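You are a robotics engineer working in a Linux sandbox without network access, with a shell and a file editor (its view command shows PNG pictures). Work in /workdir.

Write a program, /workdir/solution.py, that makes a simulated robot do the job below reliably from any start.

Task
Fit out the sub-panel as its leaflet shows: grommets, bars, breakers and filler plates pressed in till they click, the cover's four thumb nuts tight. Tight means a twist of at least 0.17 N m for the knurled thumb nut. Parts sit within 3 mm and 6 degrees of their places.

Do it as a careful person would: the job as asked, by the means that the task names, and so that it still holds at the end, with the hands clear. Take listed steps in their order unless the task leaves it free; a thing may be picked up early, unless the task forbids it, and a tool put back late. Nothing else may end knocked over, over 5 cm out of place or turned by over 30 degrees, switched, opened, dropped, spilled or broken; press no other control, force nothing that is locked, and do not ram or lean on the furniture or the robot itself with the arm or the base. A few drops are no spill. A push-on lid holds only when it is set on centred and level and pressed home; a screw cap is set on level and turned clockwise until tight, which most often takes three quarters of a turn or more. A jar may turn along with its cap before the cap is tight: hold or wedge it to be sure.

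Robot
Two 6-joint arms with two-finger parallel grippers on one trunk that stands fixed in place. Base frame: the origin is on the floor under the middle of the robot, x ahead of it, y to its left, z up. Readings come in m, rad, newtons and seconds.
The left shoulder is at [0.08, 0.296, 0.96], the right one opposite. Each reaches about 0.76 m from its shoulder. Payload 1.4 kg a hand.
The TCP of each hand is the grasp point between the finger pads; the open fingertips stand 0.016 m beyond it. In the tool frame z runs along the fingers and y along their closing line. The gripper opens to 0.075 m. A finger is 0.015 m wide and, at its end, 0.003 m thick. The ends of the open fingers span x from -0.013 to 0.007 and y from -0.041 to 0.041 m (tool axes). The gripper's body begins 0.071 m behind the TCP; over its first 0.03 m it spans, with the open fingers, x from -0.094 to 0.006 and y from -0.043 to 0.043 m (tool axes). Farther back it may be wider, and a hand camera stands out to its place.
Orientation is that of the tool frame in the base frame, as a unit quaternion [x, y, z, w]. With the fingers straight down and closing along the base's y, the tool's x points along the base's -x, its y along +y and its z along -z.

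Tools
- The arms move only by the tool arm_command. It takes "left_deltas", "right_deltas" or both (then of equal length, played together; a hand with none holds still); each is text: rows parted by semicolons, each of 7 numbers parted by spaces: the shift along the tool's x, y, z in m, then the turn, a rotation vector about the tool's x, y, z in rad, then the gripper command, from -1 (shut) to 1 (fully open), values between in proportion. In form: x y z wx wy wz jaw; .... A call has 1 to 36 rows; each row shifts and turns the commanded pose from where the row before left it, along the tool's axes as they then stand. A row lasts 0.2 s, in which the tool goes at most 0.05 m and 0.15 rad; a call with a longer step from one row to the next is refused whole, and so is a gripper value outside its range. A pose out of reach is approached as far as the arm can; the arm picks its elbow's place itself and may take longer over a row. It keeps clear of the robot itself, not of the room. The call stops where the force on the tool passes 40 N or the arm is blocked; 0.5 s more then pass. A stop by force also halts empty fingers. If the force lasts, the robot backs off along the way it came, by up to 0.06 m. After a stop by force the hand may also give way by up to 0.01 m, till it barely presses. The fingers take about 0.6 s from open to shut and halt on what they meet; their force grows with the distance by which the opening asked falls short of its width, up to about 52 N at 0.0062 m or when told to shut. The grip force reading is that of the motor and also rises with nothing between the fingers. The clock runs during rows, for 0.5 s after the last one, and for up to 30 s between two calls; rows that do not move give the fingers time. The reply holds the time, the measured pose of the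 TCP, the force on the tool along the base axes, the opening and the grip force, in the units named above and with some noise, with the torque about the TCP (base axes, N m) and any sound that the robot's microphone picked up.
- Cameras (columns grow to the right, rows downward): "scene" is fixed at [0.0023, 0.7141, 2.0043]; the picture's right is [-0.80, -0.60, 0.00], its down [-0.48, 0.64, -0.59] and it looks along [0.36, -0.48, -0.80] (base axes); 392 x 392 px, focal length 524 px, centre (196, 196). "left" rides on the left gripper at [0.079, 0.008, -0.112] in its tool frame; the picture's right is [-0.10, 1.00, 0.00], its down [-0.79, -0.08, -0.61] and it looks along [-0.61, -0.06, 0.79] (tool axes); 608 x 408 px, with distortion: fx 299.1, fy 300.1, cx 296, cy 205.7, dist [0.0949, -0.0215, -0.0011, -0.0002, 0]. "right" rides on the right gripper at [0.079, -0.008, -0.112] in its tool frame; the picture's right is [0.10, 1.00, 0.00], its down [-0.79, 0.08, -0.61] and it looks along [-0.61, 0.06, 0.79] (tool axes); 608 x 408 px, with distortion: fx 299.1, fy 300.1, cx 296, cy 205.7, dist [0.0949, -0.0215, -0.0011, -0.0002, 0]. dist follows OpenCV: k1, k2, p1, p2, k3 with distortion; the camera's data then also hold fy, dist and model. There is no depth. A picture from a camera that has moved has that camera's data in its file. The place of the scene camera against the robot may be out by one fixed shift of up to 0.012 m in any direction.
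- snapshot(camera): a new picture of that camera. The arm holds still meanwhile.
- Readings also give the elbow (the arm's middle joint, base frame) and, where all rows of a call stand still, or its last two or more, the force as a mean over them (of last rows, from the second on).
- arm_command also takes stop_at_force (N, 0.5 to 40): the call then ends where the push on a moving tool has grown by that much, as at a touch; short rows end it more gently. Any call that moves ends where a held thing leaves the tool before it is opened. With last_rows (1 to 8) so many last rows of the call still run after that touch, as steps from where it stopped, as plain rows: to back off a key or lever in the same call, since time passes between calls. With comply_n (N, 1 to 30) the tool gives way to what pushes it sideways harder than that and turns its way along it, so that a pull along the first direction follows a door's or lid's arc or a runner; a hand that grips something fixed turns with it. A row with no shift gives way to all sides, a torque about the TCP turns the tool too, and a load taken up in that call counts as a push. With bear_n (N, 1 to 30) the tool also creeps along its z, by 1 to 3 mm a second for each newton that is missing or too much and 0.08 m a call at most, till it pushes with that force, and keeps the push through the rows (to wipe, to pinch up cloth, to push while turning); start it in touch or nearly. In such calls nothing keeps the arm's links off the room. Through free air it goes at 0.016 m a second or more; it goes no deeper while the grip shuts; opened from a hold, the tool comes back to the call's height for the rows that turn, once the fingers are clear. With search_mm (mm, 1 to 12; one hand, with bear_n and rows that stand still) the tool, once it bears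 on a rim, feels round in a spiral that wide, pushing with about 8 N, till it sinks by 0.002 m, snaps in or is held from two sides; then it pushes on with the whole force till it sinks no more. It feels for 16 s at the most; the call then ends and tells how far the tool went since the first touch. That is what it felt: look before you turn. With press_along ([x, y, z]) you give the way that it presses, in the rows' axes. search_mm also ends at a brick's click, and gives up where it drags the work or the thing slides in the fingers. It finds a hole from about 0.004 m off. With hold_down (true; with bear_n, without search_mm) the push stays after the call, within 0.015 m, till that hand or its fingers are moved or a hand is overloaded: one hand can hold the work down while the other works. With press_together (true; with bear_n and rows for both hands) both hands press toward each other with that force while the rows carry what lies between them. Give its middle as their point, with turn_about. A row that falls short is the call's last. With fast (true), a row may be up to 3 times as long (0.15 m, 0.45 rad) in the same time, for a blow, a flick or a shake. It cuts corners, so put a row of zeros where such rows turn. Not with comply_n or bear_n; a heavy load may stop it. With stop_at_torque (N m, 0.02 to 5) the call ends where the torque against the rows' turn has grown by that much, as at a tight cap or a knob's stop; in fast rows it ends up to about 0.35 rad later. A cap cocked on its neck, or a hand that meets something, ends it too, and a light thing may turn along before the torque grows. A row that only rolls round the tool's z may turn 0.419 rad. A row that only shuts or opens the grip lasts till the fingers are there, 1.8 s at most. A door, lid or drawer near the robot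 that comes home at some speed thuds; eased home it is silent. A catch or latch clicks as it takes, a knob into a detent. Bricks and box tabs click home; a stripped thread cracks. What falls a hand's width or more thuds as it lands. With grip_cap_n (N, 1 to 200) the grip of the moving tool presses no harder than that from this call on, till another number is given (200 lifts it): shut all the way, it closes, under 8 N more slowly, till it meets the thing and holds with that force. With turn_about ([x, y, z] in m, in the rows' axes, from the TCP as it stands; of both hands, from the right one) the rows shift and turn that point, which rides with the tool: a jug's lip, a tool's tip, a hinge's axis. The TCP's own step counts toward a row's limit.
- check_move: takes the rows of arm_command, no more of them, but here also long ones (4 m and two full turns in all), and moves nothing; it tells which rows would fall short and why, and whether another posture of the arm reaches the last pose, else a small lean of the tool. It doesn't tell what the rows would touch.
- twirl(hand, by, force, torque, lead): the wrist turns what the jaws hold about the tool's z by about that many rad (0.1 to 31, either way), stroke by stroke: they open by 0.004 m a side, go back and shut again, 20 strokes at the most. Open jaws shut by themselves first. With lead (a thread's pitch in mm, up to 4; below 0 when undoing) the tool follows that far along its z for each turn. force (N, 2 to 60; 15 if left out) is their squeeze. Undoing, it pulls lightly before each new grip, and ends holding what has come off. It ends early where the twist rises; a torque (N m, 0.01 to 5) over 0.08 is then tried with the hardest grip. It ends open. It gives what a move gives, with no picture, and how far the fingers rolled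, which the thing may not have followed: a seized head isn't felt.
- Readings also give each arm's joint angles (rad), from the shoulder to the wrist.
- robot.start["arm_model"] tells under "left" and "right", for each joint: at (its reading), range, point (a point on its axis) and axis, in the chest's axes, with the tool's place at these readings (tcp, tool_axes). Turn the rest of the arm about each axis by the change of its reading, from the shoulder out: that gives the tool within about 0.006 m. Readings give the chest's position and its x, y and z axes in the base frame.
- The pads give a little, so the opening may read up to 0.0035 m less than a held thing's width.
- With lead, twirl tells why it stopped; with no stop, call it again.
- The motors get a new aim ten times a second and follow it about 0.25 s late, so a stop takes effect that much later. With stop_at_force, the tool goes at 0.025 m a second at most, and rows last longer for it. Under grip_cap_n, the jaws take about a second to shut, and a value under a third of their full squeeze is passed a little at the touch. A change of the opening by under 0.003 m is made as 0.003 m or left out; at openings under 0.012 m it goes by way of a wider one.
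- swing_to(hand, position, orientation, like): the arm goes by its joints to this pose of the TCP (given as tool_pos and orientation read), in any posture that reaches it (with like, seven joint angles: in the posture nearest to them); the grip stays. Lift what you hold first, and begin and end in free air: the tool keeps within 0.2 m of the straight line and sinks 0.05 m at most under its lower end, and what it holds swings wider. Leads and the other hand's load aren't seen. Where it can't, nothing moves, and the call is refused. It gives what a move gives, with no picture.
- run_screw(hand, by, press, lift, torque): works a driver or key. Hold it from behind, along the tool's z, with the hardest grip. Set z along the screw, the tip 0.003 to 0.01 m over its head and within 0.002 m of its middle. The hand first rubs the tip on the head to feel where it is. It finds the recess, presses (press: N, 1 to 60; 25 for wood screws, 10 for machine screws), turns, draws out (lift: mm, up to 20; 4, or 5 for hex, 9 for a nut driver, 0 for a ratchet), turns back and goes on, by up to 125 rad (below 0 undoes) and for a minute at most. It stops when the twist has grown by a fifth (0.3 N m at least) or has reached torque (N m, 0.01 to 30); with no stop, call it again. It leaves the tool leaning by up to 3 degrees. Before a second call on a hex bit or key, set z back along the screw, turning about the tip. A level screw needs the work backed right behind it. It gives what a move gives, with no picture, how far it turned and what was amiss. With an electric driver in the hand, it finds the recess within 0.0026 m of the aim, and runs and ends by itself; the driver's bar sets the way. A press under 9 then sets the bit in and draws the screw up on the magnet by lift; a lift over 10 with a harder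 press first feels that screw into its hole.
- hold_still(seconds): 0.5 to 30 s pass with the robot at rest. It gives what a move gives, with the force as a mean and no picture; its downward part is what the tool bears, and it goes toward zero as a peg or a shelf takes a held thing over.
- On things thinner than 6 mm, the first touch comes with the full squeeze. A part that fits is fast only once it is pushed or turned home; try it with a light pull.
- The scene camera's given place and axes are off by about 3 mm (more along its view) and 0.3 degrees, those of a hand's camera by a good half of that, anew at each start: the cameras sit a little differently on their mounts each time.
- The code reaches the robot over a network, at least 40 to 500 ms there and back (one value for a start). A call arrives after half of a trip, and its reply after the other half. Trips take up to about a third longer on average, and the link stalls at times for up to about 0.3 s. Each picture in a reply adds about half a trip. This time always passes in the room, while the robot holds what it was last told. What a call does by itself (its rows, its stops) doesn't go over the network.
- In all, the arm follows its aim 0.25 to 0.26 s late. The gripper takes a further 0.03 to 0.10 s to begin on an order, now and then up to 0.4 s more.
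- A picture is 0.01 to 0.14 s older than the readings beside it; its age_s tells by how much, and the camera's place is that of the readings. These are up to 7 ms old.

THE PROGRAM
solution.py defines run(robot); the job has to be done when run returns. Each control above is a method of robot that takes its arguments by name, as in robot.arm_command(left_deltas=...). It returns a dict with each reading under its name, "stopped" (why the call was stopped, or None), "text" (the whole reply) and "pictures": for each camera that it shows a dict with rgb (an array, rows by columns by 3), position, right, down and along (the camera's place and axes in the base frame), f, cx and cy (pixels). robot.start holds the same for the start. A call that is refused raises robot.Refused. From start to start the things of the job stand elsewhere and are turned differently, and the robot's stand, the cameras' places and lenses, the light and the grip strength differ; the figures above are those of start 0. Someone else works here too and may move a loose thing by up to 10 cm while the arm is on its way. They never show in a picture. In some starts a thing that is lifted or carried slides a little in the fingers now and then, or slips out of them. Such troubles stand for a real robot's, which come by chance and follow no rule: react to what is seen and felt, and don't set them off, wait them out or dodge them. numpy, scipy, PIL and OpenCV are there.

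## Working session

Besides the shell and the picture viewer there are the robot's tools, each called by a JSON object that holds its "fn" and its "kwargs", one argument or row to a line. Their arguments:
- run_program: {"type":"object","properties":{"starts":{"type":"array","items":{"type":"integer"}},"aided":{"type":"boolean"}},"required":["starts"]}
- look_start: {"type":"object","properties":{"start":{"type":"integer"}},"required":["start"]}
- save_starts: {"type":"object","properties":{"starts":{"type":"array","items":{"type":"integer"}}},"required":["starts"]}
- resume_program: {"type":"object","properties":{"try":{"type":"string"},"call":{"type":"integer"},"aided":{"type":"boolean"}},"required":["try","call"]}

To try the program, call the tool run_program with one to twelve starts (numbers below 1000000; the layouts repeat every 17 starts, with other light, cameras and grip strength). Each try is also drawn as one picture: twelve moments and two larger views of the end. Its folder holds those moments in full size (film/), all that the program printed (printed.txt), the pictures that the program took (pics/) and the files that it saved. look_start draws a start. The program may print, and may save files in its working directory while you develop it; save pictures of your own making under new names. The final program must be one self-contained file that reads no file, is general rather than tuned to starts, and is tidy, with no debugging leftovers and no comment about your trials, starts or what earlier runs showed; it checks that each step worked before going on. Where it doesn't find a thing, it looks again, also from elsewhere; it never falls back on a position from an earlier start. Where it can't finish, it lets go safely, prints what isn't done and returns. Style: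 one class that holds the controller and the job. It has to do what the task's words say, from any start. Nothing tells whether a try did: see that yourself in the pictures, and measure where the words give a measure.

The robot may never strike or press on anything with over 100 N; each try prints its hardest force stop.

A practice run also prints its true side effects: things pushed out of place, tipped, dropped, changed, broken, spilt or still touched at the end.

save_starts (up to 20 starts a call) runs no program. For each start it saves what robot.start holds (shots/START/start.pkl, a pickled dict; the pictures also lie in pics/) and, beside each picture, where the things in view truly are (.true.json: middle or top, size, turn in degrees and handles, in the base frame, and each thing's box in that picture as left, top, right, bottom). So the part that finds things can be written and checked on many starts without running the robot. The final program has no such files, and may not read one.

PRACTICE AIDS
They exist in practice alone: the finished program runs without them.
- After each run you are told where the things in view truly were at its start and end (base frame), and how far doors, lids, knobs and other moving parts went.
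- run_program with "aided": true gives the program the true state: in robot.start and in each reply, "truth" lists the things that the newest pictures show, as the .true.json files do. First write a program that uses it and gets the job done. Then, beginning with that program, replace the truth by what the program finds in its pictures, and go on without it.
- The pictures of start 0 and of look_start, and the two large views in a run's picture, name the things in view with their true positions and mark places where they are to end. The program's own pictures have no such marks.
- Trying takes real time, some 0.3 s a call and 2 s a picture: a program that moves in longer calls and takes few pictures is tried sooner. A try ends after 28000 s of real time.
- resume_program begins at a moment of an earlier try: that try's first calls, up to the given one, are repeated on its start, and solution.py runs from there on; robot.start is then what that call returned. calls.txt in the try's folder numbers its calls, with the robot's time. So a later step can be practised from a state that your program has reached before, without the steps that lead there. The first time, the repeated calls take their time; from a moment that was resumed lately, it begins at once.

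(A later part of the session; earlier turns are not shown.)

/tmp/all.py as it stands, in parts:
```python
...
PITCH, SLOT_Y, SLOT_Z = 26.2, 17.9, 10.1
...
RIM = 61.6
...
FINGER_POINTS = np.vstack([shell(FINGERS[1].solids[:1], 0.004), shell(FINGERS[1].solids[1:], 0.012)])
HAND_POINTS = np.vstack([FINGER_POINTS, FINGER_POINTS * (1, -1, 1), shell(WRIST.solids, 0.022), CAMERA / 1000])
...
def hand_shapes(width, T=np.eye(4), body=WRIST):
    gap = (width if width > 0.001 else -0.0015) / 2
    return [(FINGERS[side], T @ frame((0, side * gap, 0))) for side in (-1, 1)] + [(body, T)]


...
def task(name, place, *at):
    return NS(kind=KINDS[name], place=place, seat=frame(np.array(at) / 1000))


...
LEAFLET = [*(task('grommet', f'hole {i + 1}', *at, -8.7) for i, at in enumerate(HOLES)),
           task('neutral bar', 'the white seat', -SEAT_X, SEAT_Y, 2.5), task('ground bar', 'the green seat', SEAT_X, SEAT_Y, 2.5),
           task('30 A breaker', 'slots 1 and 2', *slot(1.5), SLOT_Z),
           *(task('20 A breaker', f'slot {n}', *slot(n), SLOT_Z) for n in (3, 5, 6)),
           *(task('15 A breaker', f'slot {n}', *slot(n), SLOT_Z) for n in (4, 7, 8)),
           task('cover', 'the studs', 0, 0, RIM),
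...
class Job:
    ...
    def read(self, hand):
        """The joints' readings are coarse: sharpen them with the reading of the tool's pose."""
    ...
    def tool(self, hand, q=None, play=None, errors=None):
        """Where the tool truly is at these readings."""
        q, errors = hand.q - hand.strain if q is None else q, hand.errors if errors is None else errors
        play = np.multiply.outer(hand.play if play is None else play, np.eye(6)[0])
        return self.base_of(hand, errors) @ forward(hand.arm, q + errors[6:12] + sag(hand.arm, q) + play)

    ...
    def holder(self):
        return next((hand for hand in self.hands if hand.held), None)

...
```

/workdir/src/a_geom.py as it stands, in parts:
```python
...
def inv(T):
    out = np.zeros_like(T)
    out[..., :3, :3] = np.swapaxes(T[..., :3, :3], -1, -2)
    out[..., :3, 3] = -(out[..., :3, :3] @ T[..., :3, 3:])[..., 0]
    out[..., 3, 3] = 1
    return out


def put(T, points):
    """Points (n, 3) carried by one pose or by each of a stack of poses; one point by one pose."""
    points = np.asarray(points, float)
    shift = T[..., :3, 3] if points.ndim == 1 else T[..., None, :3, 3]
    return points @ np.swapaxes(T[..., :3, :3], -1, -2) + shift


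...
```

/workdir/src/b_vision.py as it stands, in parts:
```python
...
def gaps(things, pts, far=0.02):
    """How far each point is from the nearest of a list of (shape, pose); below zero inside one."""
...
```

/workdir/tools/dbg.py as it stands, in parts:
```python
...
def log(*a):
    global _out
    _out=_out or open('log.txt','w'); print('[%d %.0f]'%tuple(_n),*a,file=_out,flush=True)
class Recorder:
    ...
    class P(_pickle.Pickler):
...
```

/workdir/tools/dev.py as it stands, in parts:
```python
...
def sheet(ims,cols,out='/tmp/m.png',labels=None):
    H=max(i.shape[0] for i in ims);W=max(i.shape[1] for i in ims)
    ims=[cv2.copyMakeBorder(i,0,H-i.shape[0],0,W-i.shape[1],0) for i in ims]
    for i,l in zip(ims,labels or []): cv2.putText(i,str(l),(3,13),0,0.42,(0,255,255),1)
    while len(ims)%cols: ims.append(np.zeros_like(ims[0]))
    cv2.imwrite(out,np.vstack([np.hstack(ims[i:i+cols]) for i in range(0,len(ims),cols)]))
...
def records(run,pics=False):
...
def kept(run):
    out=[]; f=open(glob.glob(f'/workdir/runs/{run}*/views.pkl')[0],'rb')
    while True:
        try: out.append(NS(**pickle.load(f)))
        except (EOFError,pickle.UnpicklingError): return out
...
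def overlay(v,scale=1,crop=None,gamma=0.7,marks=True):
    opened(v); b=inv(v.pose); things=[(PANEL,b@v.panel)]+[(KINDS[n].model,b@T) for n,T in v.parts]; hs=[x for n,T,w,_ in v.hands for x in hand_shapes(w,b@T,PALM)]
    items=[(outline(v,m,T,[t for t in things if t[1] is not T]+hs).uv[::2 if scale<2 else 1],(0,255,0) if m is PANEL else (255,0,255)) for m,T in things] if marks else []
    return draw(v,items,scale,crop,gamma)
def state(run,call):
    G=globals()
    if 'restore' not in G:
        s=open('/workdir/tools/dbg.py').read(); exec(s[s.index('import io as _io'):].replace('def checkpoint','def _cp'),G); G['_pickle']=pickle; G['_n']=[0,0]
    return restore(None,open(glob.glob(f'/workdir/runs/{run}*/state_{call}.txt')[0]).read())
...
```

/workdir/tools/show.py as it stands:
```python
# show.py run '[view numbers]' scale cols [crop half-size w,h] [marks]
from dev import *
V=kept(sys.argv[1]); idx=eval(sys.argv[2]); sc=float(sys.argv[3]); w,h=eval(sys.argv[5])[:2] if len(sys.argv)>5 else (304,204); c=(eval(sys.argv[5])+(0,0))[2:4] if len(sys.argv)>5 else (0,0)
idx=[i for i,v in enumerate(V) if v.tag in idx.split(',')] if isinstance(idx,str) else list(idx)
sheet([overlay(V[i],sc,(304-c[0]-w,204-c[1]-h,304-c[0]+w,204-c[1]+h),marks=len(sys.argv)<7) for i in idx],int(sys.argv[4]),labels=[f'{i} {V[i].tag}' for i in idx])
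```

```bash
cd /workdir/tools && cat ../src/a_geom.py | sed -n 95,175p; grep -n "^def " ../src/a_geom.py ../src/b_vision.py | cut -d: -f3- | tr '\n' ' '; ./r <<'E'
J=state('037_start29',48); R=records('037_start29')
h=J.holder(); seat=LEAFLET[0].seat
rim=put(J.panel,np.c_[np.arange(-120,-30,0.5),np.full(180,102.4),np.full(180,RIM)]/1000)
print(len(HAND_POINTS),len(FINGER_POINTS))
for i in list(range(70,81))+list(range(88,100)):
    n,k,r=R[i]
    if n=='snapshot': continue
    J.reading=r; J.read(h)
    T=J.tool(h); P=inv(J.panel@seat)@T@inv(h.grip.tool)
    g=gaps(hand_shapes(h.width,T),rim,0.03)
    print(i,(P[:3,3]*1000).round(1),'%.1f'%(g.min()*1000),(put(inv(T),rim[g.argmin()])*1000).round())
E
```

```text
        for _ in range(8):
            d = -np.linalg.solve(J.T @ (J * w[:, None]), J.T @ (w * r))
            w[trusted:] = 1 / (1 + ((r + J @ d)[trusted:] / 2.5) ** 2)
        x = x + d
    return x


# ---------------------------------------------------------------- the arm

AXES = (Z, Y, Y, Y, X, Z)
JOINTS = [0, 1, 3, 4, 5, 6]
MASSES = ((1, (0, 0, 0.13), 1.2), (2, (-0.04, 0, 0.12), 0.9), (3, (0, 0, 0.04), 0.4), (4, (0, 0, 0.02), 0.4),
          (5, (0, 0, 0.07), 0.6))


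def arm_geometry(model, chest):
    """Links and limits of an arm, with its joints counted from the upright posture."""
    at, axis, point, limits = (np.array(model[key])[JOINTS] for key in ('at', 'axis', 'point', 'range'))
    side = np.sign(axis[0, Z])
    sign, zero = np.array([side, 1, 1, 1, side, side]), np.array([0, 0, 0, 0, np.pi / 2, 0])
    q = (at - zero) * sign
    point = np.vstack([point, model['tcp']]) + chest
    point[4] = point[5] = point[5] + axis[5] * ((point[4] - point[5]) @ axis[5])
    links, T = [], np.eye(4)
    for i in range(7):
        links.append(put(inv(T), point[i]))
        T = T @ frame(links[-1]) @ (about(AXES[i], q[i]) if i < 6 else np.eye(4))
    limits = np.sort((limits - zero[:, None]) * sign[:, None], 1)
    return NS(links=np.array(links), shifts=frame(links), limits=limits, sign=sign, zero=zero)


def link_frames(arm, q):
    T, out = np.eye(4), []
    for i in range(6):
        T = T @ arm.shifts[i] @ about(AXES[i], q[..., i])
        out.append(T)
    return out + [T @ arm.shifts[6]]


def forward(arm, q):
    return link_frames(arm, q)[6]


def inverse(arm, T):
    L, R = arm.links, T[..., :3, :3]
    wrist = T[..., :3, 3] - R @ L[6] - L[0]
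    q0 = np.arctan2(wrist[..., Y], wrist[..., X])
    M = about(Z, -q0)[..., :3, :3] @ R
    pitch = np.arctan2(M[..., 0, 2], M[..., 2, 2]) % (2 * np.pi)
    r = np.hypot(wrist[..., X], wrist[..., Y]) - L[1, X] - L[4, Z] * np.sin(pitch)
    h = wrist[..., Z] - L[1, Z] - L[4, Z] * np.cos(pitch)
    upper, fore = L[2, Z], np.hypot(L[3, X], L[3, Z])
    elbow = np.arccos(((r * r + h * h - upper ** 2 - fore ** 2) / (2 * upper * fore)).clip(-1, 1))
    q1 = np.arctan2(r, h) - np.arctan2(fore * np.sin(elbow), upper + fore * np.cos(elbow))
    q2 = elbow + np.arctan2(-L[3, X], L[3, Z])
    return np.stack([q0, q1, q2, pitch - q1 - q2, -np.arcsin(M[..., 1, 2].clip(-1, 1)),
                     np.arctan2(M[..., 1, 0], M[..., 1, 1])], -1)


def slack(arm, q):
    """How far a posture is from the joints' limits and from a stretched elbow."""
    return np.minimum(np.minimum(q - arm.limits[:, 0], arm.limits[:, 1] - q).min(-1), q[..., 2] - 0.45)


def sag(arm, q):
    """What the joints give under the arm's weight, unseen by the motors."""
    F = link_frames(arm, q)
    torque = np.zeros(q.shape)
    for j in (3, 4):
        for link, centre, mass in MASSES:
            if link >= j:
                lever = F[link][..., :3, :3] @ np.array(centre) + F[link][..., :3, 3] - F[j][..., :3, 3]
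                torque[..., j] -= (np.cross(lever, 9.81 * mass * UP) * F[j][..., :3, AXES[j]]).sum(-1)
    return np.array([0, 0, 0, 0.009, 0, 0]) * torque + np.array([0, 0, 0, 0.002, 0.004, 0]) * np.tanh(torque / 0.1)


def frame(shift=(0, 0, 0), turn=(0, 0, 0)): def about(axis, angle): def inv(T): def put(T, points): def twist(T): def untwist(v): def flat_poses(rows, height): def lifted(T, height): def aimed(at, heading, lean, roll=0): def norm(v): def grid(*axes): def settle_fit(misses, x, trusted): def arm_geometry(model, chest): def link_frames(arm, q): def forward(arm, q): def inverse(arm, T): def slack(arm, q): def sag(arm, q): def solid(paint, corners, step=2.5, edges=True): def box(paint, x, y, z, foot=0, top=0, **options): def rod(paint, at, diameter, span, axis=Z, sides=16, **options): def shape(solids): def shell(solids, spacing): def gaps(things, pts, far=0.02): def cast(scene, rays): def develop(picture): def pixels(view, P): def rays_at(view, uv): def sample(image, uv): def outline(view, model, T, others=()): def matches(view, marks, uv, reach): def jacobian(view, T, marks): def fit(view, model, T, others=(), prior=None, reaches=(8, 5, 3, 2, 1.5), centre=None): def stiffness(shift, turn, at=np.eye(4)): def coarse_pixels(view): def rate_paints(view): def speckles(model, count): def explain(view, scene, afresh=True): def gains(view, dots, poses): def edge_gains(view, marks, poses, blur): def seek(view, model, T, others, prior): 727 264
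70 [-0.6  1.1 18.5] 4.1 [-31. -21. -12.]
71 [-0.5  1.6 19.7] 4.1 [-30. -22. -11.]
72 [-0.5  1.5 18.8] 4.0 [-30. -22. -12.]
73 [-0.2  0.3 16.2] 4.2 [-32. -22. -14.]
74 [-0.1  0.6 16.1] 4.0 [-32. -22. -14.]
75 [-0.4  0.4 15.8] 4.0 [-32. -22. -14.]
76 [ 2.3 -4.1  9.1] 4.5 [-38. -25. -19.]
77 [ 2.3 -3.4  9.5] 3.8 [-37. -24. -19.]
78 [ 2.9 -3.5  9. ] 3.8 [-37. -24. -20.]
79 [ 2.8 -4.1  8.8] 4.5 [-38. -24. -19.]
80 [ 3.2 -3.   7.9] 3.6 [-38. -24. -20.]
88 [ 0.5  1.  19.4] 3.7 [-30. -22. -11.]
89 [ 0.5 -0.2 16.4] 3.5 [-32. -21. -14.]
90 [ 0.7 -0.3 16. ] 3.4 [-32. -21. -14.]
91 [ 1.  -0.4 15.1] 3.3 [-32. -22. -15.]
92 [ 1.1 -0.5 15.1] 3.1 [-32. -21. -15.]
93 [ 1.7 -0.9 14.5] 3.3 [-33. -22. -15.]
94 [ 2.4 -3.6  9. ] 3.7 [-37. -24. -20.]
95 [ 2.5 -3.3  8.8] 3.1 [-37. -23. -20.]
96 [ 2.8 -3.   8.5] 2.8 [-37. -23. -20.]
97 [ 2.7 -2.9  8.9] 2.9 [-36. -23. -20.]
98 [ 2.6 -2.8  9.1] 2.9 [-36. -23. -20.]
99 [ 2.6 -3.4  8.9] 3.7 [-37. -24. -20.]
```

```bash
cd /workdir && sed -i 's/^awk .*log.txt |/awk -v a=$2 -v b=$3 '"'"'{n=substr($1,2)+0} \/^\\[\/ \&\& n>=a \&\& n<=b'"'"' \/workdir\/runs\/$1*\/log.txt |/' tools/seg; cat tools/seg; W=140 tools/seg 037_start29 330 2400 "settle\|travel\|panel 0\|view \|held \|local\|recheck\|wiggled\|closed\|identify\|CHECK\|stroke\|gripped\|thrust.*False" | awk '/ down /{d=$0; n++; next} {if(n){print "  ["n"x]",d; n=0} print}' | sed -n 12,140p
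```

```text
#!/bin/bash
# seg RUN from to [exclude]
awk -v a=$2 -v b=$3 '{n=substr($1,2)+0} /^\[/ && n>=a && n<=b' /workdir/runs/$1*/log.txt | grep -v "${4:-zzzz}" | sed 's/^\[\([0-9]*\) [0-9]*\]/\1/' | tr -s ' ' | sed 's/\[ /[/g; s/ \]/]/g' | cut -c1-${W:-150}
622 FAILED hole 2
622 seat right depth 0 value 0.96
  [1x] 651 down 10 1.9 -4.1 2.9 | 1.2 -3.8 2.9 |
654 reply: snap 
654 thrust 20 [-0.2 0.6 1.8] [0.1 -0.1 0.1] True
656 RESULT 1 grommet hole 2 True tries 2 cpu 6
656 pick grommet right depth 0 value 0.80 then seat [0.345 -0.253 0.751]
666 seat right depth 0 value 0.92
  [1x] 682 down 9 0.1 -3.5 1.4 | -0.3 -3.0 1.4 |
684 reply: snap 
684 thrust 14 [-0.4 0.1 0.8] [-0. -0.1 -0.3] True
686 RESULT 2 grommet hole 3 True tries 1 cpu 2
686 pick neutral bar right depth 1 value 0.25 then hand over [0.307 0.097 0.748]
689 FORGET neutral bar [0.307 0.097 0.748]
689 SEARCH 2 [0.30708727 0.09659305 0.748] ['neutral bar']
694 found neutral bar [0.307 0.096 0.748] 0.42 9531
694 pick neutral bar right depth 1 value 0.27 then hand over [0.307 0.096 0.748]
697 FORGET neutral bar [0.307 0.096 0.748]
697 SEARCH 2 [0.30734378 0.095891 0.748] ['neutral bar']
702 found neutral bar [0.307 0.095 0.748] 0.37 8643
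702 pick neutral bar right depth 1 value 0.23 then hand over [0.307 0.095 0.748]
705 FORGET neutral bar [0.307 0.095 0.748]
705 SEARCH 2 [0.30691083 0.09520115 0.748] ['neutral bar']
711 found neutral bar [0.307 0.095 0.748] 0.69 18583
711 pick neutral bar right depth 1 value 0.23 then hand over [0.307 0.095 0.748]
714 FORGET neutral bar [0.307 0.095 0.748]
714 SEARCH 2 [0.30691619 0.09487524 0.748] ['neutral bar']
720 found neutral bar [0.307 0.093 0.748] 0.59 9457
720 pick neutral bar right depth 1 value 0.26 then hand over [0.307 0.093 0.748]
723 FORGET neutral bar [0.307 0.093 0.748]
723 SEARCH 2 [0.30722791 0.09267306 0.748] ['neutral bar']
728 found neutral bar [0.307 0.095 0.748] 0.42 6682
728 pick neutral bar right depth 1 value 0.28 then hand over [0.307 0.095 0.748]
730 FORGET neutral bar [0.307 0.095 0.748]
730 SEARCH 2 [0.30739329 0.09493926 0.748] ['neutral bar']
736 found neutral bar [0.307 0.095 0.748] 0.53 13708
736 pick neutral bar right depth 1 value 0.28 then hand over [0.307 0.095 0.748]
739 FORGET neutral bar [0.307 0.095 0.748]
739 SEARCH 2 [0.30749307 0.09473147 0.748] ['neutral bar']
745 found neutral bar [0.307 0.095 0.748] 0.52 12999
745 pick neutral bar right depth 1 value 0.28 then hand over [0.307 0.095 0.748]
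748 FORGET neutral bar [0.307 0.095 0.748]
748 SEARCH 2 [0.30743505 0.09509745 0.748] ['neutral bar']
752 found neutral bar [0.308 0.095 0.748] 0.46 11633
752 pick neutral bar right depth 1 value 0.33 then hand over [0.308 0.095 0.748]
755 FORGET neutral bar [0.308 0.095 0.748]
755 SEARCH 2 [0.30795222 0.09477008 0.748] ['neutral bar']
760 found neutral bar [0.307 0.094 0.748] 0.47 11450
760 pick neutral bar right depth 1 value 0.23 then hand over [0.307 0.094 0.748]
763 FORGET neutral bar [0.307 0.094 0.748]
763 SEARCH 2 [0.30692345 0.09449483 0.748] ['neutral bar']
767 found neutral bar [0.306 0.094 0.748] 0.39 5824
767 SETBACK the white seat the part was not brought to its seat
767 pick neutral bar right depth 1 value 0.19 then hand over [0.306 0.094 0.748]
769 FORGET neutral bar [0.306 0.094 0.748]
769 SEARCH 2 [0.30604258 0.09372094 0.748] ['neutral bar']
774 found neutral bar [0.306 0.094 0.748] 0.71 8141
774 pick neutral bar right depth 1 value 0.19 then hand over [0.306 0.094 0.748]
777 FORGET neutral bar [0.306 0.094 0.748]
777 SEARCH 2 [0.30634943 0.09437789 0.748] ['neutral bar']
781 found neutral bar [0.307 0.095 0.748] 0.43 5590
781 pick neutral bar right depth 1 value 0.18 then hand over [0.307 0.095 0.748]
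784 FORGET neutral bar [0.307 0.095 0.748]
784 SEARCH 2 [0.30693863 0.09450859 0.748] ['neutral bar']
788 found neutral bar [0.307 0.095 0.748] 0.35 5586
788 pick neutral bar right depth 1 value 0.24 then hand over [0.307 0.095 0.748]
791 FORGET neutral bar [0.307 0.095 0.748]
791 SEARCH 2 [0.3074543 0.09527605 0.748] ['neutral bar']
797 found neutral bar [0.307 0.095 0.748] 0.60 18454
797 pick neutral bar right depth 1 value 0.20 then hand over [0.307 0.095 0.748]
800 FORGET neutral bar [0.307 0.095 0.748]
800 SEARCH 2 [0.30667628 0.09498337 0.748] ['neutral bar']
805 found neutral bar [0.306 0.094 0.748] 0.44 9758
805 pick neutral bar right depth 1 value 0.16 then hand over [0.306 0.094 0.748]
808 FORGET neutral bar [0.306 0.094 0.748]
808 SEARCH 2 [0.30632564 0.09368577 0.748] ['neutral bar']
812 found neutral bar [0.306 0.093 0.748] 0.38 5585
812 pick neutral bar right depth 1 value 0.19 then hand over [0.306 0.093 0.748]
814 FORGET neutral bar [0.306 0.093 0.748]
814 SEARCH 2 [0.3062691 0.09319254 0.748] ['neutral bar']
819 found neutral bar [0.723 0.263 0.748] 0.38 237
819 SETBACK the white seat no neutral bar within reach
819 SEARCH 12 None ['neutral bar', 'ground bar', 'filler plate']
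849 found filler plate [0.455 0.274 0.75] 0.67 9469
849 found neutral bar [0.307 0.095 0.748] 0.63 6497
849 found ground bar [0.297 0.346 0.748] 0.82 5829
849 found filler plate [0.317 0.253 0.75] 0.65 4514
849 pick neutral bar right depth 1 value 0.15 then hand over [0.307 0.095 0.748]
852 FORGET neutral bar [0.307 0.095 0.748]
852 SEARCH 2 [0.30694598 0.09521367 0.748] ['neutral bar']
857 found neutral bar [0.307 0.093 0.748] 0.55 16355
857 pick neutral bar right depth 1 value 0.17 then hand over [0.307 0.093 0.748]
859 FORGET neutral bar [0.307 0.093 0.748]
859 SEARCH 2 [0.30667416 0.09331596 0.748] ['neutral bar']
863 found neutral bar [0.307 0.093 0.748] 0.60 9687
863 pick neutral bar right depth 1 value 0.19 then hand over [0.307 0.093 0.748]
866 FORGET neutral bar [0.307 0.093 0.748]
866 SEARCH 2 [0.30680935 0.09318792 0.748] ['neutral bar']
871 found neutral bar [0.307 0.096 0.748] 0.65 12037
871 pick neutral bar right depth 1 value 0.22 then hand over [0.307 0.096 0.748]
874 FORGET neutral bar [0.307 0.096 0.748]
874 SEARCH 2 [0.30714629 0.09575938 0.748] ['neutral bar']
879 found neutral bar [0.306 0.093 0.748] 0.63 9338
879 pick neutral bar right depth 1 value 0.16 then hand over [0.306 0.093 0.748]
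881 FORGET neutral bar [0.306 0.093 0.748]
881 SEARCH 2 [0.30644253 0.0930396 0.748] ['neutral bar']
886 found neutral bar [0.307 0.095 0.748] 0.42 8427
886 pick neutral bar right depth 1 value 0.17 then hand over [0.307 0.095 0.748]
888 FORGET neutral bar [0.307 0.095 0.748]
888 SEARCH 2 [0.30699404 0.09518697 0.748] ['neutral bar']
893 found neutral bar [0.306 0.094 0.748] 0.59 11605
893 pick neutral bar right depth 1 value 0.17 then hand over [0.306 0.094 0.748]
903 hand over right depth 1 value 0.32
907 offered 0.78 93 [0.2 -0.9 1.9 -1. 0.1 3.9]
914 seat left depth 0 value 0.92
  [11x] 1044 down 3 3.9 2.6 7.6 | 3.9 2.8 7.8 |
1047 reply: snap 
1047 thrust 20 [-0.1 -0. 1.8] [0. 0.1 0.] True
1049 RESULT 3 neutral bar the white seat True tries 3 cpu 65
1049 pick ground bar left depth 1 value 0.38 then hand over [0.297 0.346 0.748]
1057 hand over left depth 1 value 0.37
1062 offered 0.67 208 [0.9 0.5 -0.6 -13.2 -8.4 3.7]
1073 reply: ['right hand out of reach, approached as far as the arm can']
1073 SETBACK the green seat row 6 (row 6: the arm would meet the robot's body; short by 0.004 m and 0.017 rad)
1074 regain [4. 3. 19. 41. 28. 22.] None
1074 hand over left depth 1 value 0.37
1076 reply: stopped in row 14 (right hand): the force on the tool passed its limit 
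1076 SETBACK the green seat stopped in row 14 (right hand): the force on the tool passed its limit at 42 N (the readings are from after the 
1077 regain [-7. -2. -15. 11. 4. 6.] None
```

```bash
cd /workdir/tools && W=120 ./seg 037_start29 686 706 "settle\|travel\|panel 0" | head -30; ./seg 037_start29 689 697 | grep "view"; python3 - <<'E'
import re
for l in open('/workdir/runs/037_start29/log.txt'):
    m=re.match(r'\[(\d+) \d+\]\s+view (\d+) (\w+)',l)
    if m and 688<=int(m[1])<=699: print(m[1],m[2],m[3])
E
```

```text
686 RESULT 2 grommet hole 3 True tries 1 cpu 2
686 CHECKPOINT 686 task 3
686 pick neutral bar right depth 1 value 0.25 then hand over [0.307 0.097 0.748]
689 view 65 pick
689 recheck 15 A breaker 0.51 99/866 [0.8 -0.8 0.] [0. 0. 5.]
689 FORGET neutral bar [0.307 0.097 0.748]
689 SEARCH 2 [0.30708727 0.09659305 0.748] ['neutral bar']
692 view 66 search
694 view 67 search
694 found neutral bar [0.307 0.096 0.748] 0.42 9531
694 pick neutral bar right depth 1 value 0.27 then hand over [0.307 0.096 0.748]
697 view 68 pick
697 recheck 15 A breaker 0.51 105/866 [-0.4 -0.2 -0.1] [-0. 0. -3.]
697 FORGET neutral bar [0.307 0.096 0.748]
697 SEARCH 2 [0.30734378 0.095891 0.748] ['neutral bar']
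700 view 69 search
702 view 70 search
702 found neutral bar [0.307 0.095 0.748] 0.37 8643
702 pick neutral bar right depth 1 value 0.23 then hand over [0.307 0.095 0.748]
705 view 71 pick
705 recheck 15 A breaker 0.49 104/866 [-0.5 -0. -0.1] [-0. 0. 3.]
705 FORGET neutral bar [0.307 0.095 0.748]
705 SEARCH 2 [0.30691083 0.09520115 0.748] ['neutral bar']
689 view 65 pick
692 view 66 search
694 view 67 search
697 view 68 pick
689 65 pick
692 66 search
694 67 search
697 68 pick
```

```bash
cd /workdir/tools && python3 show.py 037_start29 '[65,66]' 1 2
```

```text
(no output)
```

View /tmp/m.png

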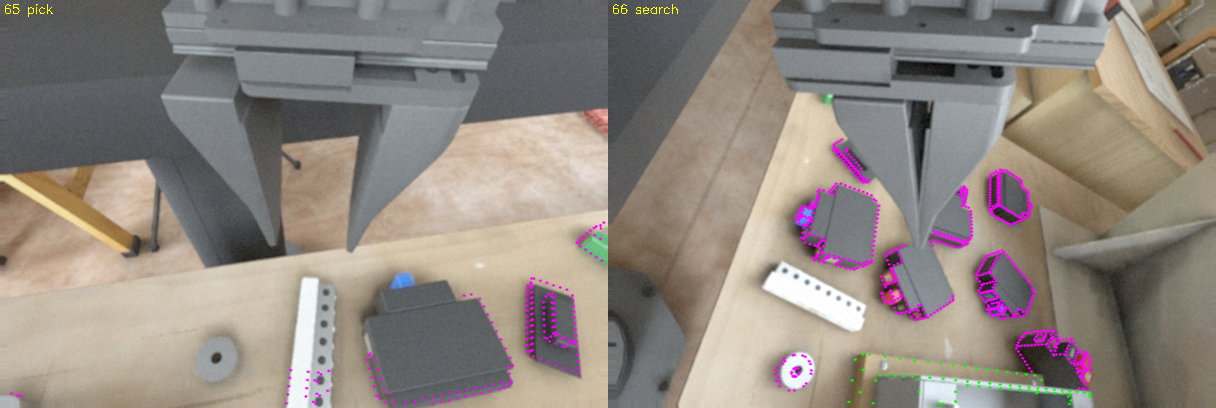

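```bash
cd /workdir/tools && cat > sg <<'E'
#!/usr/bin/env python3
# sg RUN task[,task..] | from to : compact log
import sys,glob,re
f=glob.glob(f'/workdir/runs/{sys.argv[1]}*/log.txt')[0]
L=[(int(m[1]),m[2]) for l in open(f) if (m:=re.match(r'\[(\d+) \d+\] (.*)',l))]
if len(sys.argv)>3: spans=[(int(sys.argv[2]),int(sys.argv[3]))]
else:
    spans=[]
    for t in sys.argv[2].split(','):
        i=next(i for i,(n,s) in enumerate(L) if s.endswith('task '+t) and 'CHECK' in s)
        j=next((n for n,s in L[i:] if s.startswith('RESULT')),L[-1][0]); spans.append((L[i][0]+(t!='0')*0,j))
for a,b in spans:
    out=[];view=''
    for n,s in L:
        if not a<=n<=b: continue
        s=re.sub(r'\s+',' ',s.strip()).replace('[ ','[').replace(' ]',']')
        w=s.split()[0]
        if w=='view': view=s.split()[1]; continue
        if w in('settle','panel','held','local','recheck','wiggled','identify','CHECKPOINT','stroke','nut','twist','regain','reply:','offered','RESULT') or w=='thrust' and 'False' in s: continue
        if w=='travel':
            r=int(s.split('room')[1].split()[0])
            if r<-3: out.append(f'T{r}')
            continue
        if w=='closed':
            x=s.split(); 
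            if abs(float(x[1])-float(x[3])+1.2)>3: out.append(f'closed {x[1]}/{x[3]}')
            continue
        if w=='down': s='dn '+s.split('|')[-2].strip()
        s=s.replace(' breaker','').replace('depth ','d').replace('value ','v').replace('then ','>').replace('thumb ','')
        s=re.sub(r'\[0?(-?0?\.\d{1,3})\d* (-?)0?(\.\d{1,3})\d* [\d.]+\]',r'(\1 \2\3)',s)
        if w=='SEARCH': s='SEARCH '+s.split()[1]
        if w=='thrust': s='click'+s.split()[1]
        if w=='FORGET': s='FORGET'+s[6:]+' v'+view
        if w in('pick','SETBACK','FAILED','hand','stand','ASIDE'): s=f'\n{n} '+s
        out.append(s[:125])
    lines=' | '.join(out).replace(' | \n','\n').split('\n'); key=lambda l:re.sub(r'[-\d.]+','',l); prev=None;k=0
    for l in lines+['']:
        if key(l)==prev and l: k+=1; continue
        if k: print(f'    ... {k} more alike')
        k=0; prev=key(l)
        if l: print(l[:420])
E
chmod +x sg; ./sg 037_start29 4,8,10,13
```

```text
1049 pick ground bar left d1 v0.38 >hand over (.297 .346)
1057 hand over left d1 v0.37 | T-16
1073 SETBACK the green seat row 6 (row 6: the arm would meet the robot's body; short by 0.004 m and 0.017 rad)
1074 hand over left d1 v0.37 | T-26
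1076 SETBACK the green seat stopped in row 14 (right hand): the force on the tool passed its limit at 42 N (the readings are
1080 SETBACK the green seat row 30 (row 30: the arm can't take that pose from this posture; short by 0.006 m and 0.07 rad)
1081 hand over left d1 v0.37 | T-19
1091 SETBACK the green seat row 3 (row 3: the arm would meet the robot's body; short by 0.004 m and 0.0 rad)
1092 hand over left d1 v0.37 | T-32
1094 SETBACK the green seat row 6 (row 6: the arm would meet the other arm; short by 0.007 m and 0.0 rad) | T-12
1103 pick ground bar left d1 v0.33 >hand over (.281 -.031) | FORGET ground bar (.281 -.031) v164 | SEARCH 2 | found ground bar (.28 -.031) 0.72 20137
    ... 9 more alike
1169 SETBACK the green seat the part was not brought to its seat
1169 pick ground bar left d1 v0.28 >hand over (.279 -.031) | FORGET ground bar (.279 -.031) v194 | SEARCH 2 | found ground bar (.28 -.031) 0.69 23500
    ... 1 more alike
1182 pick ground bar right d1 v0.28 >hand over (.28 -.031)
1191 hand over right d1 v0.44 | seat left d0 v0.90 | dn -1.4 0.5 0.4 | click14
1232 pick 30 A left d1 v0.40 >hand over (.45 .37)
1399 pick 20 A left d1 v0.22 >hand over (.575 .298)
1415 hand over left d1 v0.22 | seat right d0 v0.91 | dn -0.9 1.8 2.7 | dn -1.0 0.5 2.6 | dn 0.3 3.9 2.0
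1491 FAILED slot 6 | seat right d0 v0.91 | dn -0.9 2.6 3.0 | dn -2.5 3.3 3.3 | dn -0.3 0.1 3.3 | dn -0.1 2.2 3.2 | dn -0.8 4.1 3.8 | dn -1.7 2.5 1.2 | click22
1598 pick 15 A left d1 v0.23 >hand over (.54 .15)
1682 pick 15 A left d1 v0.23 >hand over (.307 .166)
1692 hand over left d1 v0.23 | seat right d0 v0.91 | dn -0.2 1.3 2.7 | dn -1.2 2.3 2.3 | dn 0.0 3.2 2.4
1772 FAILED slot 7 | seat right d0 v0.91 | dn -0.3 1.8 3.4 | dn -1.1 2.2 3.4 | dn 0.4 1.6 3.3 | dn -1.5 1.2 3.8 | dn -1.4 0.8 2.9 | dn -1.4 1.1 2.2 | dn 0.8 -1.2 1.9
1902 FAILED slot 7
1910 pick 15 A right d0 v0.40 >seat (.282 .107) | seat right d0 v0.97 | dn 0.1 1.4 -0.4 | click20
1955 pick 15 A left d1 v0.21 >hand over (.437 .226)
2059 pick nut left d0 v1.01 >seat (.302 .036) | FORGET nut (.302 .036) v275 | SEARCH 2 | found nut (.301 .037) 0.74 1729
    ... 9 more alike
2120 SETBACK stud 1 the part was not brought to its seat
2120 pick nut right d0 v0.97 >seat (.333 -.138) | seat right d0 v0.99 | dn 0.8 0.0 4.2 | arc left 240 lean 6 | wound 6.1 True
2253 pick nut right d0 v0.97 >seat (.309 -.188)
```

```bash
cd /workdir/tools && W=100 ./seg 037_start29 1700 1772 "settle\|travel\|view \|panel" | head -40; echo; W=100 ./seg 037_start35 700 900 "settle\|travel\|view \|panel\|local" | sed -n '/hand over/,$p' | head -48
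```

```text
1707 closed 17.8 of 18.4 56.2
1711 held 0.61 174 [0.9 -0.1 -1.6 -0.1 34.9 0.5]
1711 seat right depth 0 value 0.91
1711 CHECKPOINT 1711 brought
1713 held 0.50 172 [0.7 -0.1 -0.5 0.7 46.4 -2.2]
1713 local 0.41 234 [0.3 0.6 -0.3 -0.8 -0.5 -1.4]
1717 held 0.52 178 [0.2 -0. -0.4 -0.2 7.4 -0.2]
1717 local 0.42 240 [0.1 0.3 -0.5 -0.7 -0.3 -0.8]
1736 down 10 -0.9 3.0 2.7 | -0.2 1.3 2.7 |
1737 wiggled [-0.2 1.4 2.4]
1738 thrust 14 [-0.2 2.2 1.3] [0.2 0.2 -0.2] False
1739 thrust 20 [-0.3 2.3 1.2] [0.1 0.1 -0.2] False
1740 thrust 25 [-0.3 2.6 1.2] [0.2 0.2 -0.2] False
1742 held 0.47 175 [0.4 -0. 0.4 -0.7 -18.4 1.6]
1742 held 0.47 175 [0.4 -0. 0.2 -0.6 -23.9 1.4]
1742 local 0.56 393 [-0.6 0. 0.2 0.2 1.2 -0.6]
1751 down 7 -0.8 5.0 2.2 | -1.2 2.3 2.3 |
1752 wiggled [-1. -1.7 2.3]
1753 thrust 14 [0.1 1.3 1.9] [0.1 0.3 -0.] False
1754 thrust 22 [0. 1.2 1.7] [-0. 0.3 -0.1] False
1755 thrust 30 [0.3 1.8 2.1] [0. 0.2 -0.1] False
1757 held 0.50 173 [0.4 0.1 -0. -0.9 -16.7 2.6]
1757 held 0.49 175 [0.1 0. -0.6 -0.4 -54.2 2.7]
1757 local 0.55 386 [-0. 0.1 -0. -0.2 1.4 -1.8]
1767 down 5 0.1 2.9 2.1 | 0.0 3.2 2.4 |
1768 wiggled [0.1 3.6 2.6]
1769 thrust 14 [-0. 0.6 2.1] [0. -0.1 -0.4] False
1770 thrust 25 [0.3 0.1 1.7] [-0.4 -0.1 -0.4] False
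1771 reply: stopped in row 12 (right hand): the arm was blocked; the commanded pos 
1772 regain [1. -4. -11. -13. -1. 0.] None
1772 thrust 36 [0.4 7.5 1.8] [1.3 -0.1 -0.5] False
1772 FAILED slot 7
1772 seat right depth 0 value 0.91
1772 CHECKPOINT 1772 brought
```

```bash
cd /workdir/tools && ./sg 037_start35 7,8; grep -n "view" ../runs/037_start29/log.txt | awk '{n=substr($1,index($1,"[")+1)+0} n>=1710 && n<=1775' ; grep -n "view" ../runs/037_start35/log.txt | tail -12 | tr '\n' ' '
```

```text
403 pick 20 A left d2 v0.16 >hand over (.643 .3)
417 hand over left d2 v0.16
429 hand over right d1 v0.30 | seat left d0 v0.80 | dn 0.5 1.8 0.4 | click20
475 pick 20 A left d2 v0.04 >hand over (.713 .131)
475 ASIDE 15 A left (.539 .225)
475 pick 20 A left d2 v0.04 >hand over (.713 .131)
475 ASIDE 15 A left (.539 .225)
494 pick 20 A left d1 v0.03 >hand over (.713 .131)
507 hand over left d1 v0.08 | seat right d0 v0.80 | dn -1.8 2.4 5.5 | dn -1.4 2.4 0.6 | dn 0.7 1.9 0.2 | dn -0.9 1.0 0.4
613 FAILED slot 6 | seat right d0 v0.81 | dn -1.4 3.1 0.0 | dn -2.0 1.6 -0.4 | dn 0.0 1.2 0.1
686 FAILED slot 6
688 SETBACK slot 6 row 12 (row 12: the arm would meet the other arm; short by 0.028 m and 0.0 rad) | seat right d0 v0.78 | dn -1.1 2.2 0.5 | dn -2.6 1.2 0.1 | dn -0.2 0.5 0.1
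756 FAILED slot 6 | seat right d0 v0.79 | dn -1.2 2.0 1.2 | dn -1.9 0.4 -0.3 | dn -0.1 1.3 -0.6
833 FAILED slot 6
835 SETBACK slot 6 row 12 (row 12: the arm would meet the other arm; short by 0.022 m and 0.0 rad) | seat right d0 v0.80 | dn -0.9 1.3 4.3 | dn -1.5 1.5 0.1 | dn 0.2 0.9 -0.7
903 FAILED slot 6
1432:[1711 3479]    view 246 taken
1437:[1713 3486]    view 247 hover
1441:[1717 3490]    view 248 hover
1453:[1742 3536]    view 249 hover
1464:[1757 3569]    view 250 hover
1480:[1775 3604]    view 251 hover
526:[691 1549]    view 76 hover 530:[698 1559]    view 77 hover 541:[721 1610]    view 78 hover 552:[741 1655]    view 79 hover 568:[759 1698]    view 80 hover 572:[769 1714]    view 81 hover 583:[799 1776]    view 82 hover 594:[817 1817]    view 83 hover 613:[838 1862]    view 84 hover 617:[842 1869]    view 85 hover 629:[870 1931]    view 86 hover 641:[889 1972]    view 87 hover 
```

```bash
cd /workdir/tools && W=110 ./seg 037_start35 545 613 "settle\|travel\|view \|panel\|local" | head -30; ./r <<'E'
A=kept('037_start29'); B=kept('037_start35')
sheet([overlay(v,1) for v in (A[249],A[250],B[77],B[78])],2,labels=['29-249','29-250','35-77','35-78'])
E
```

```text
560 down 5 -0.9 1.3 4.9 | -1.8 2.4 5.5 |
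561 wiggled [-3. 2.9 4.1]
563 held 0.45 119 [-0. -0.1 -1.3 -0.9 -37.8 -0.4]
563 held 0.47 119 [0. -0.1 -1.7 -1. -43.1 -0.2]
574 down 10 -0.9 2.2 -0.2 | -1.4 2.4 0.6 |
575 wiggled [-0.9 2.9 0.6]
576 thrust 14 [0.2 0.4 0.8] [0.3 0. -0.1] False
577 thrust 20 [0.3 -1.3 -0.4] [0.2 -0.1 -0.3] False
578 thrust 25 [-0.9 -1.3 -1.4] [0.5 0.2 0.] False
580 held 0.49 133 [-0.6 -0.1 1. -0.6 -13.5 0.4]
580 held 0.49 134 [-0.7 -0.1 1.2 -0.9 -15.6 0.8]
590 down 6 0.1 0.8 -0.6 | 0.7 1.9 0.2 |
591 wiggled [1.5 1.7 -0.2]
592 thrust 14 [-0.5 -0. 0.3] [0.1 -0.2 -0.2] False
593 thrust 22 [-0.8 -0. 0.5] [-0.2 -0.4 0.] False
594 reply: stopped in row 12 (right hand): the arm was blocked; the commanded pos 
595 regain [2. -11. -3. -26. 4. 3.] None
595 thrust 30 [-1.2 0.1 -0.4] [-0. -0.1 -0.1] False
597 held 0.44 102 [1. -0.1 0.3 -0.7 -4.5 -0.3]
597 held 0.51 110 [2.6 -0.1 -0.3 -0.7 47.4 0.2]
608 down 6 -0.4 0.8 -0.2 | -0.9 1.0 0.4 |
609 wiggled [-0.6 1.1 0.8]
610 thrust 14 [0.6 0.3 0.8] [0.2 -0.4 -0.2] False
611 thrust 25 [0.6 -1.9 -1.3] [-0.2 -0.4 -0.1] False
612 reply: stopped in row 11 (right hand): the arm was blocked; the commanded pos 
613 regain [-1. -7. -1. -29. 1. 0.] None
613 thrust 36 [-0.8 2.6 0.1] [1.6 0.4 -0.2] False
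613 FAILED slot 6
613 seat right depth 0 value 0.81
613 CHECKPOINT 613 brought
```

View /tmp/m.png

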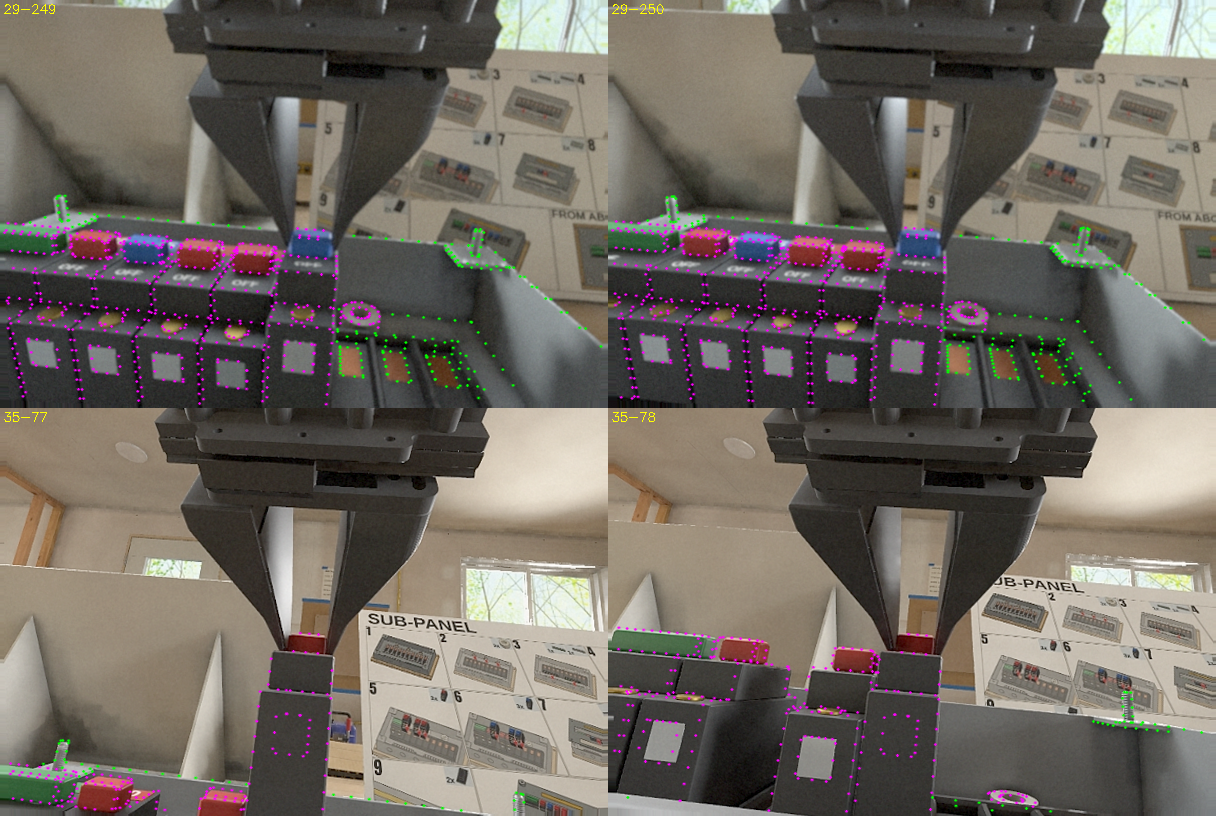

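```bash
cd /workdir/tools && ./r <<'E'
R=records('037_start29'); J=state('037_start29',1711)
t=R[1736][2].get('truth'); print(len(t)); print([x for x in t if '15' in str(x)][:2]); print([x.get('name') for x in t])
E
```

```text
16
[{'name': 'knurled thumb nut', 'centre': [0.299, 0.033, 0.747], 'size': [0.024, 0.024, 0.015], 'yaw': -91.0, 'tilt': 0, 'foot_top_z': [0.74, 0.755]}, {'name': 'filler plate', 'centre': [0.315, 0.247, 0.749], 'size': [0.025, 0.054, 0.019], 'yaw': 58.0, 'tilt': 0, 'foot_top_z': [0.74, 0.759]}]
['panel cover', 'cable grommet', 'cable grommet', 'cable grommet', 'neutral bar', 'ground bar', 'twenty amp breaker', 'fifteen amp breaker', 'fifteen amp breaker', 'twenty amp breaker', 'fifteen amp breaker', 'twenty amp breaker', 'thirty amp breaker', 'knurled thumb nut', 'filler plate', 'filler plate']
```

```bash
cd /workdir/tools && ./r <<'E'
R=records('037_start29'); J=state('037_start29',1711)
Rp=J.panel[:3,:3]
for i in [1711,1713,1717,1735,1736,1737,1738,1740,1742,1751,1752,1755,1757,1767,1770,1775,1797,1815,1833,1850,1868,1885,1899,1949,1950,1951,1952]:
    t=R[i][2].get('truth') or []
    b=[x for x in t if 'amp' in x['name']]
    ref=[x for x in b if 'thirty' in x['name']]
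    held=[x for x in b if 'fifteen' in x['name'] and abs(x['centre'][1]+0.165)<0.015]
    if held and ref: 
        x=held[0]; d=Rp.T@(np.array(x['centre'])-ref[0]['centre'])*1000-(5.5*PITCH,0,0)
        print(i,R[i][0][:4],d.round(1),x['yaw'],x['tilt'],x['foot_top_z'],'ref',ref[0]['yaw'],ref[0]['foot_top_z'])
E
```

```text
1713 snap [  2.8 -11.2  86. ] -90.0 4 [0.856, 0.935] ref -90.0 [0.772, 0.847]
1717 snap [ 2.9 -6.2 71. ] -90.0 5 [0.841, 0.922] ref -90.0 [0.772, 0.847]
1735 arm_ [-0.1 -4.2  4. ] -90.0 4 [0.774, 0.854] ref -90.0 [0.772, 0.847]
1736 arm_ [ 0.9 -6.2  4. ] -90.0 5 [0.774, 0.855] ref -90.0 [0.772, 0.847]
1737 arm_ [ 0.9 -5.2  4. ] -90.0 5 [0.773, 0.855] ref -90.0 [0.772, 0.847]
1738 arm_ [ 0.9 -4.2  3. ] -90.0 7 [0.771, 0.855] ref -90.0 [0.772, 0.847]
1740 arm_ [ 0.9 -4.2  3. ] -90.0 7 [0.771, 0.855] ref -90.0 [0.772, 0.847]
1742 snap [ 0.9 -5.2 10. ] -90.0 7 [0.778, 0.862] ref -90.0 [0.772, 0.847]
1751 arm_ [ 0.9 -6.2  3. ] -90.0 6 [0.772, 0.855] ref -90.0 [0.772, 0.847]
1752 arm_ [ 0.8 -9.2  4. ] -90.0 6 [0.772, 0.855] ref -90.0 [0.772, 0.847]
1755 arm_ [ 0.8 -8.2  3. ] -90.0 7 [0.772, 0.855] ref -90.0 [0.772, 0.847]
1757 snap [ 0.8 -8.2 10. ] -90.0 7 [0.778, 0.862] ref -90.0 [0.772, 0.847]
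1767 arm_ [-0.1 -5.2  3. ] -91.0 6 [0.772, 0.855] ref -90.0 [0.772, 0.847]
1770 arm_ [-0.1 -4.2  3. ] -91.0 7 [0.771, 0.855] ref -90.0 [0.772, 0.847]
1775 snap [ 0.9 -5.2 98. ] -90.0 7 [0.866, 0.95] ref -90.0 [0.772, 0.847]
1797 arm_ [ 3.9 -6.2 15. ] -90.0 5 [0.784, 0.866] ref -90.0 [0.772, 0.847]
1815 arm_ [ 0.8 -7.2 11. ] -90.0 6 [0.78, 0.862] ref -90.0 [0.772, 0.847]
1833 arm_ [-0.1 -6.2 12. ] -91.0 5 [0.781, 0.863] ref -90.0 [0.772, 0.847]
1850 arm_ [-1.1 -3.2  4. ] -90.0 5 [0.773, 0.854] ref -90.0 [0.772, 0.847]
1868 arm_ [-0.2 -7.2  3. ] -91.0 7 [0.771, 0.855] ref -90.0 [0.772, 0.847]
1885 arm_ [-0.2 -7.2  3. ] -90.0 7 [0.771, 0.855] ref -90.0 [0.772, 0.847]
1899 arm_ [ -0.2 -10.2   3. ] -91.0 8 [0.771, 0.856] ref -90.0 [0.772, 0.847]
1949 arm_ [ 0.9 -0.2  1. ] -90.0 1 [0.773, 0.849] ref -90.0 [0.772, 0.847]
1950 arm_ [ 0.9 -1.2  1. ] -90.0 1 [0.773, 0.85] ref -90.0 [0.772, 0.847]
1951 arm_ [-0.1 -1.2  1. ] -90.0 0 [0.773, 0.849] ref -90.0 [0.772, 0.847]
1952 arm_ [-0.1 -1.2  1. ] -90.0 0 [0.773, 0.849] ref -90.0 [0.772, 0.847]
```

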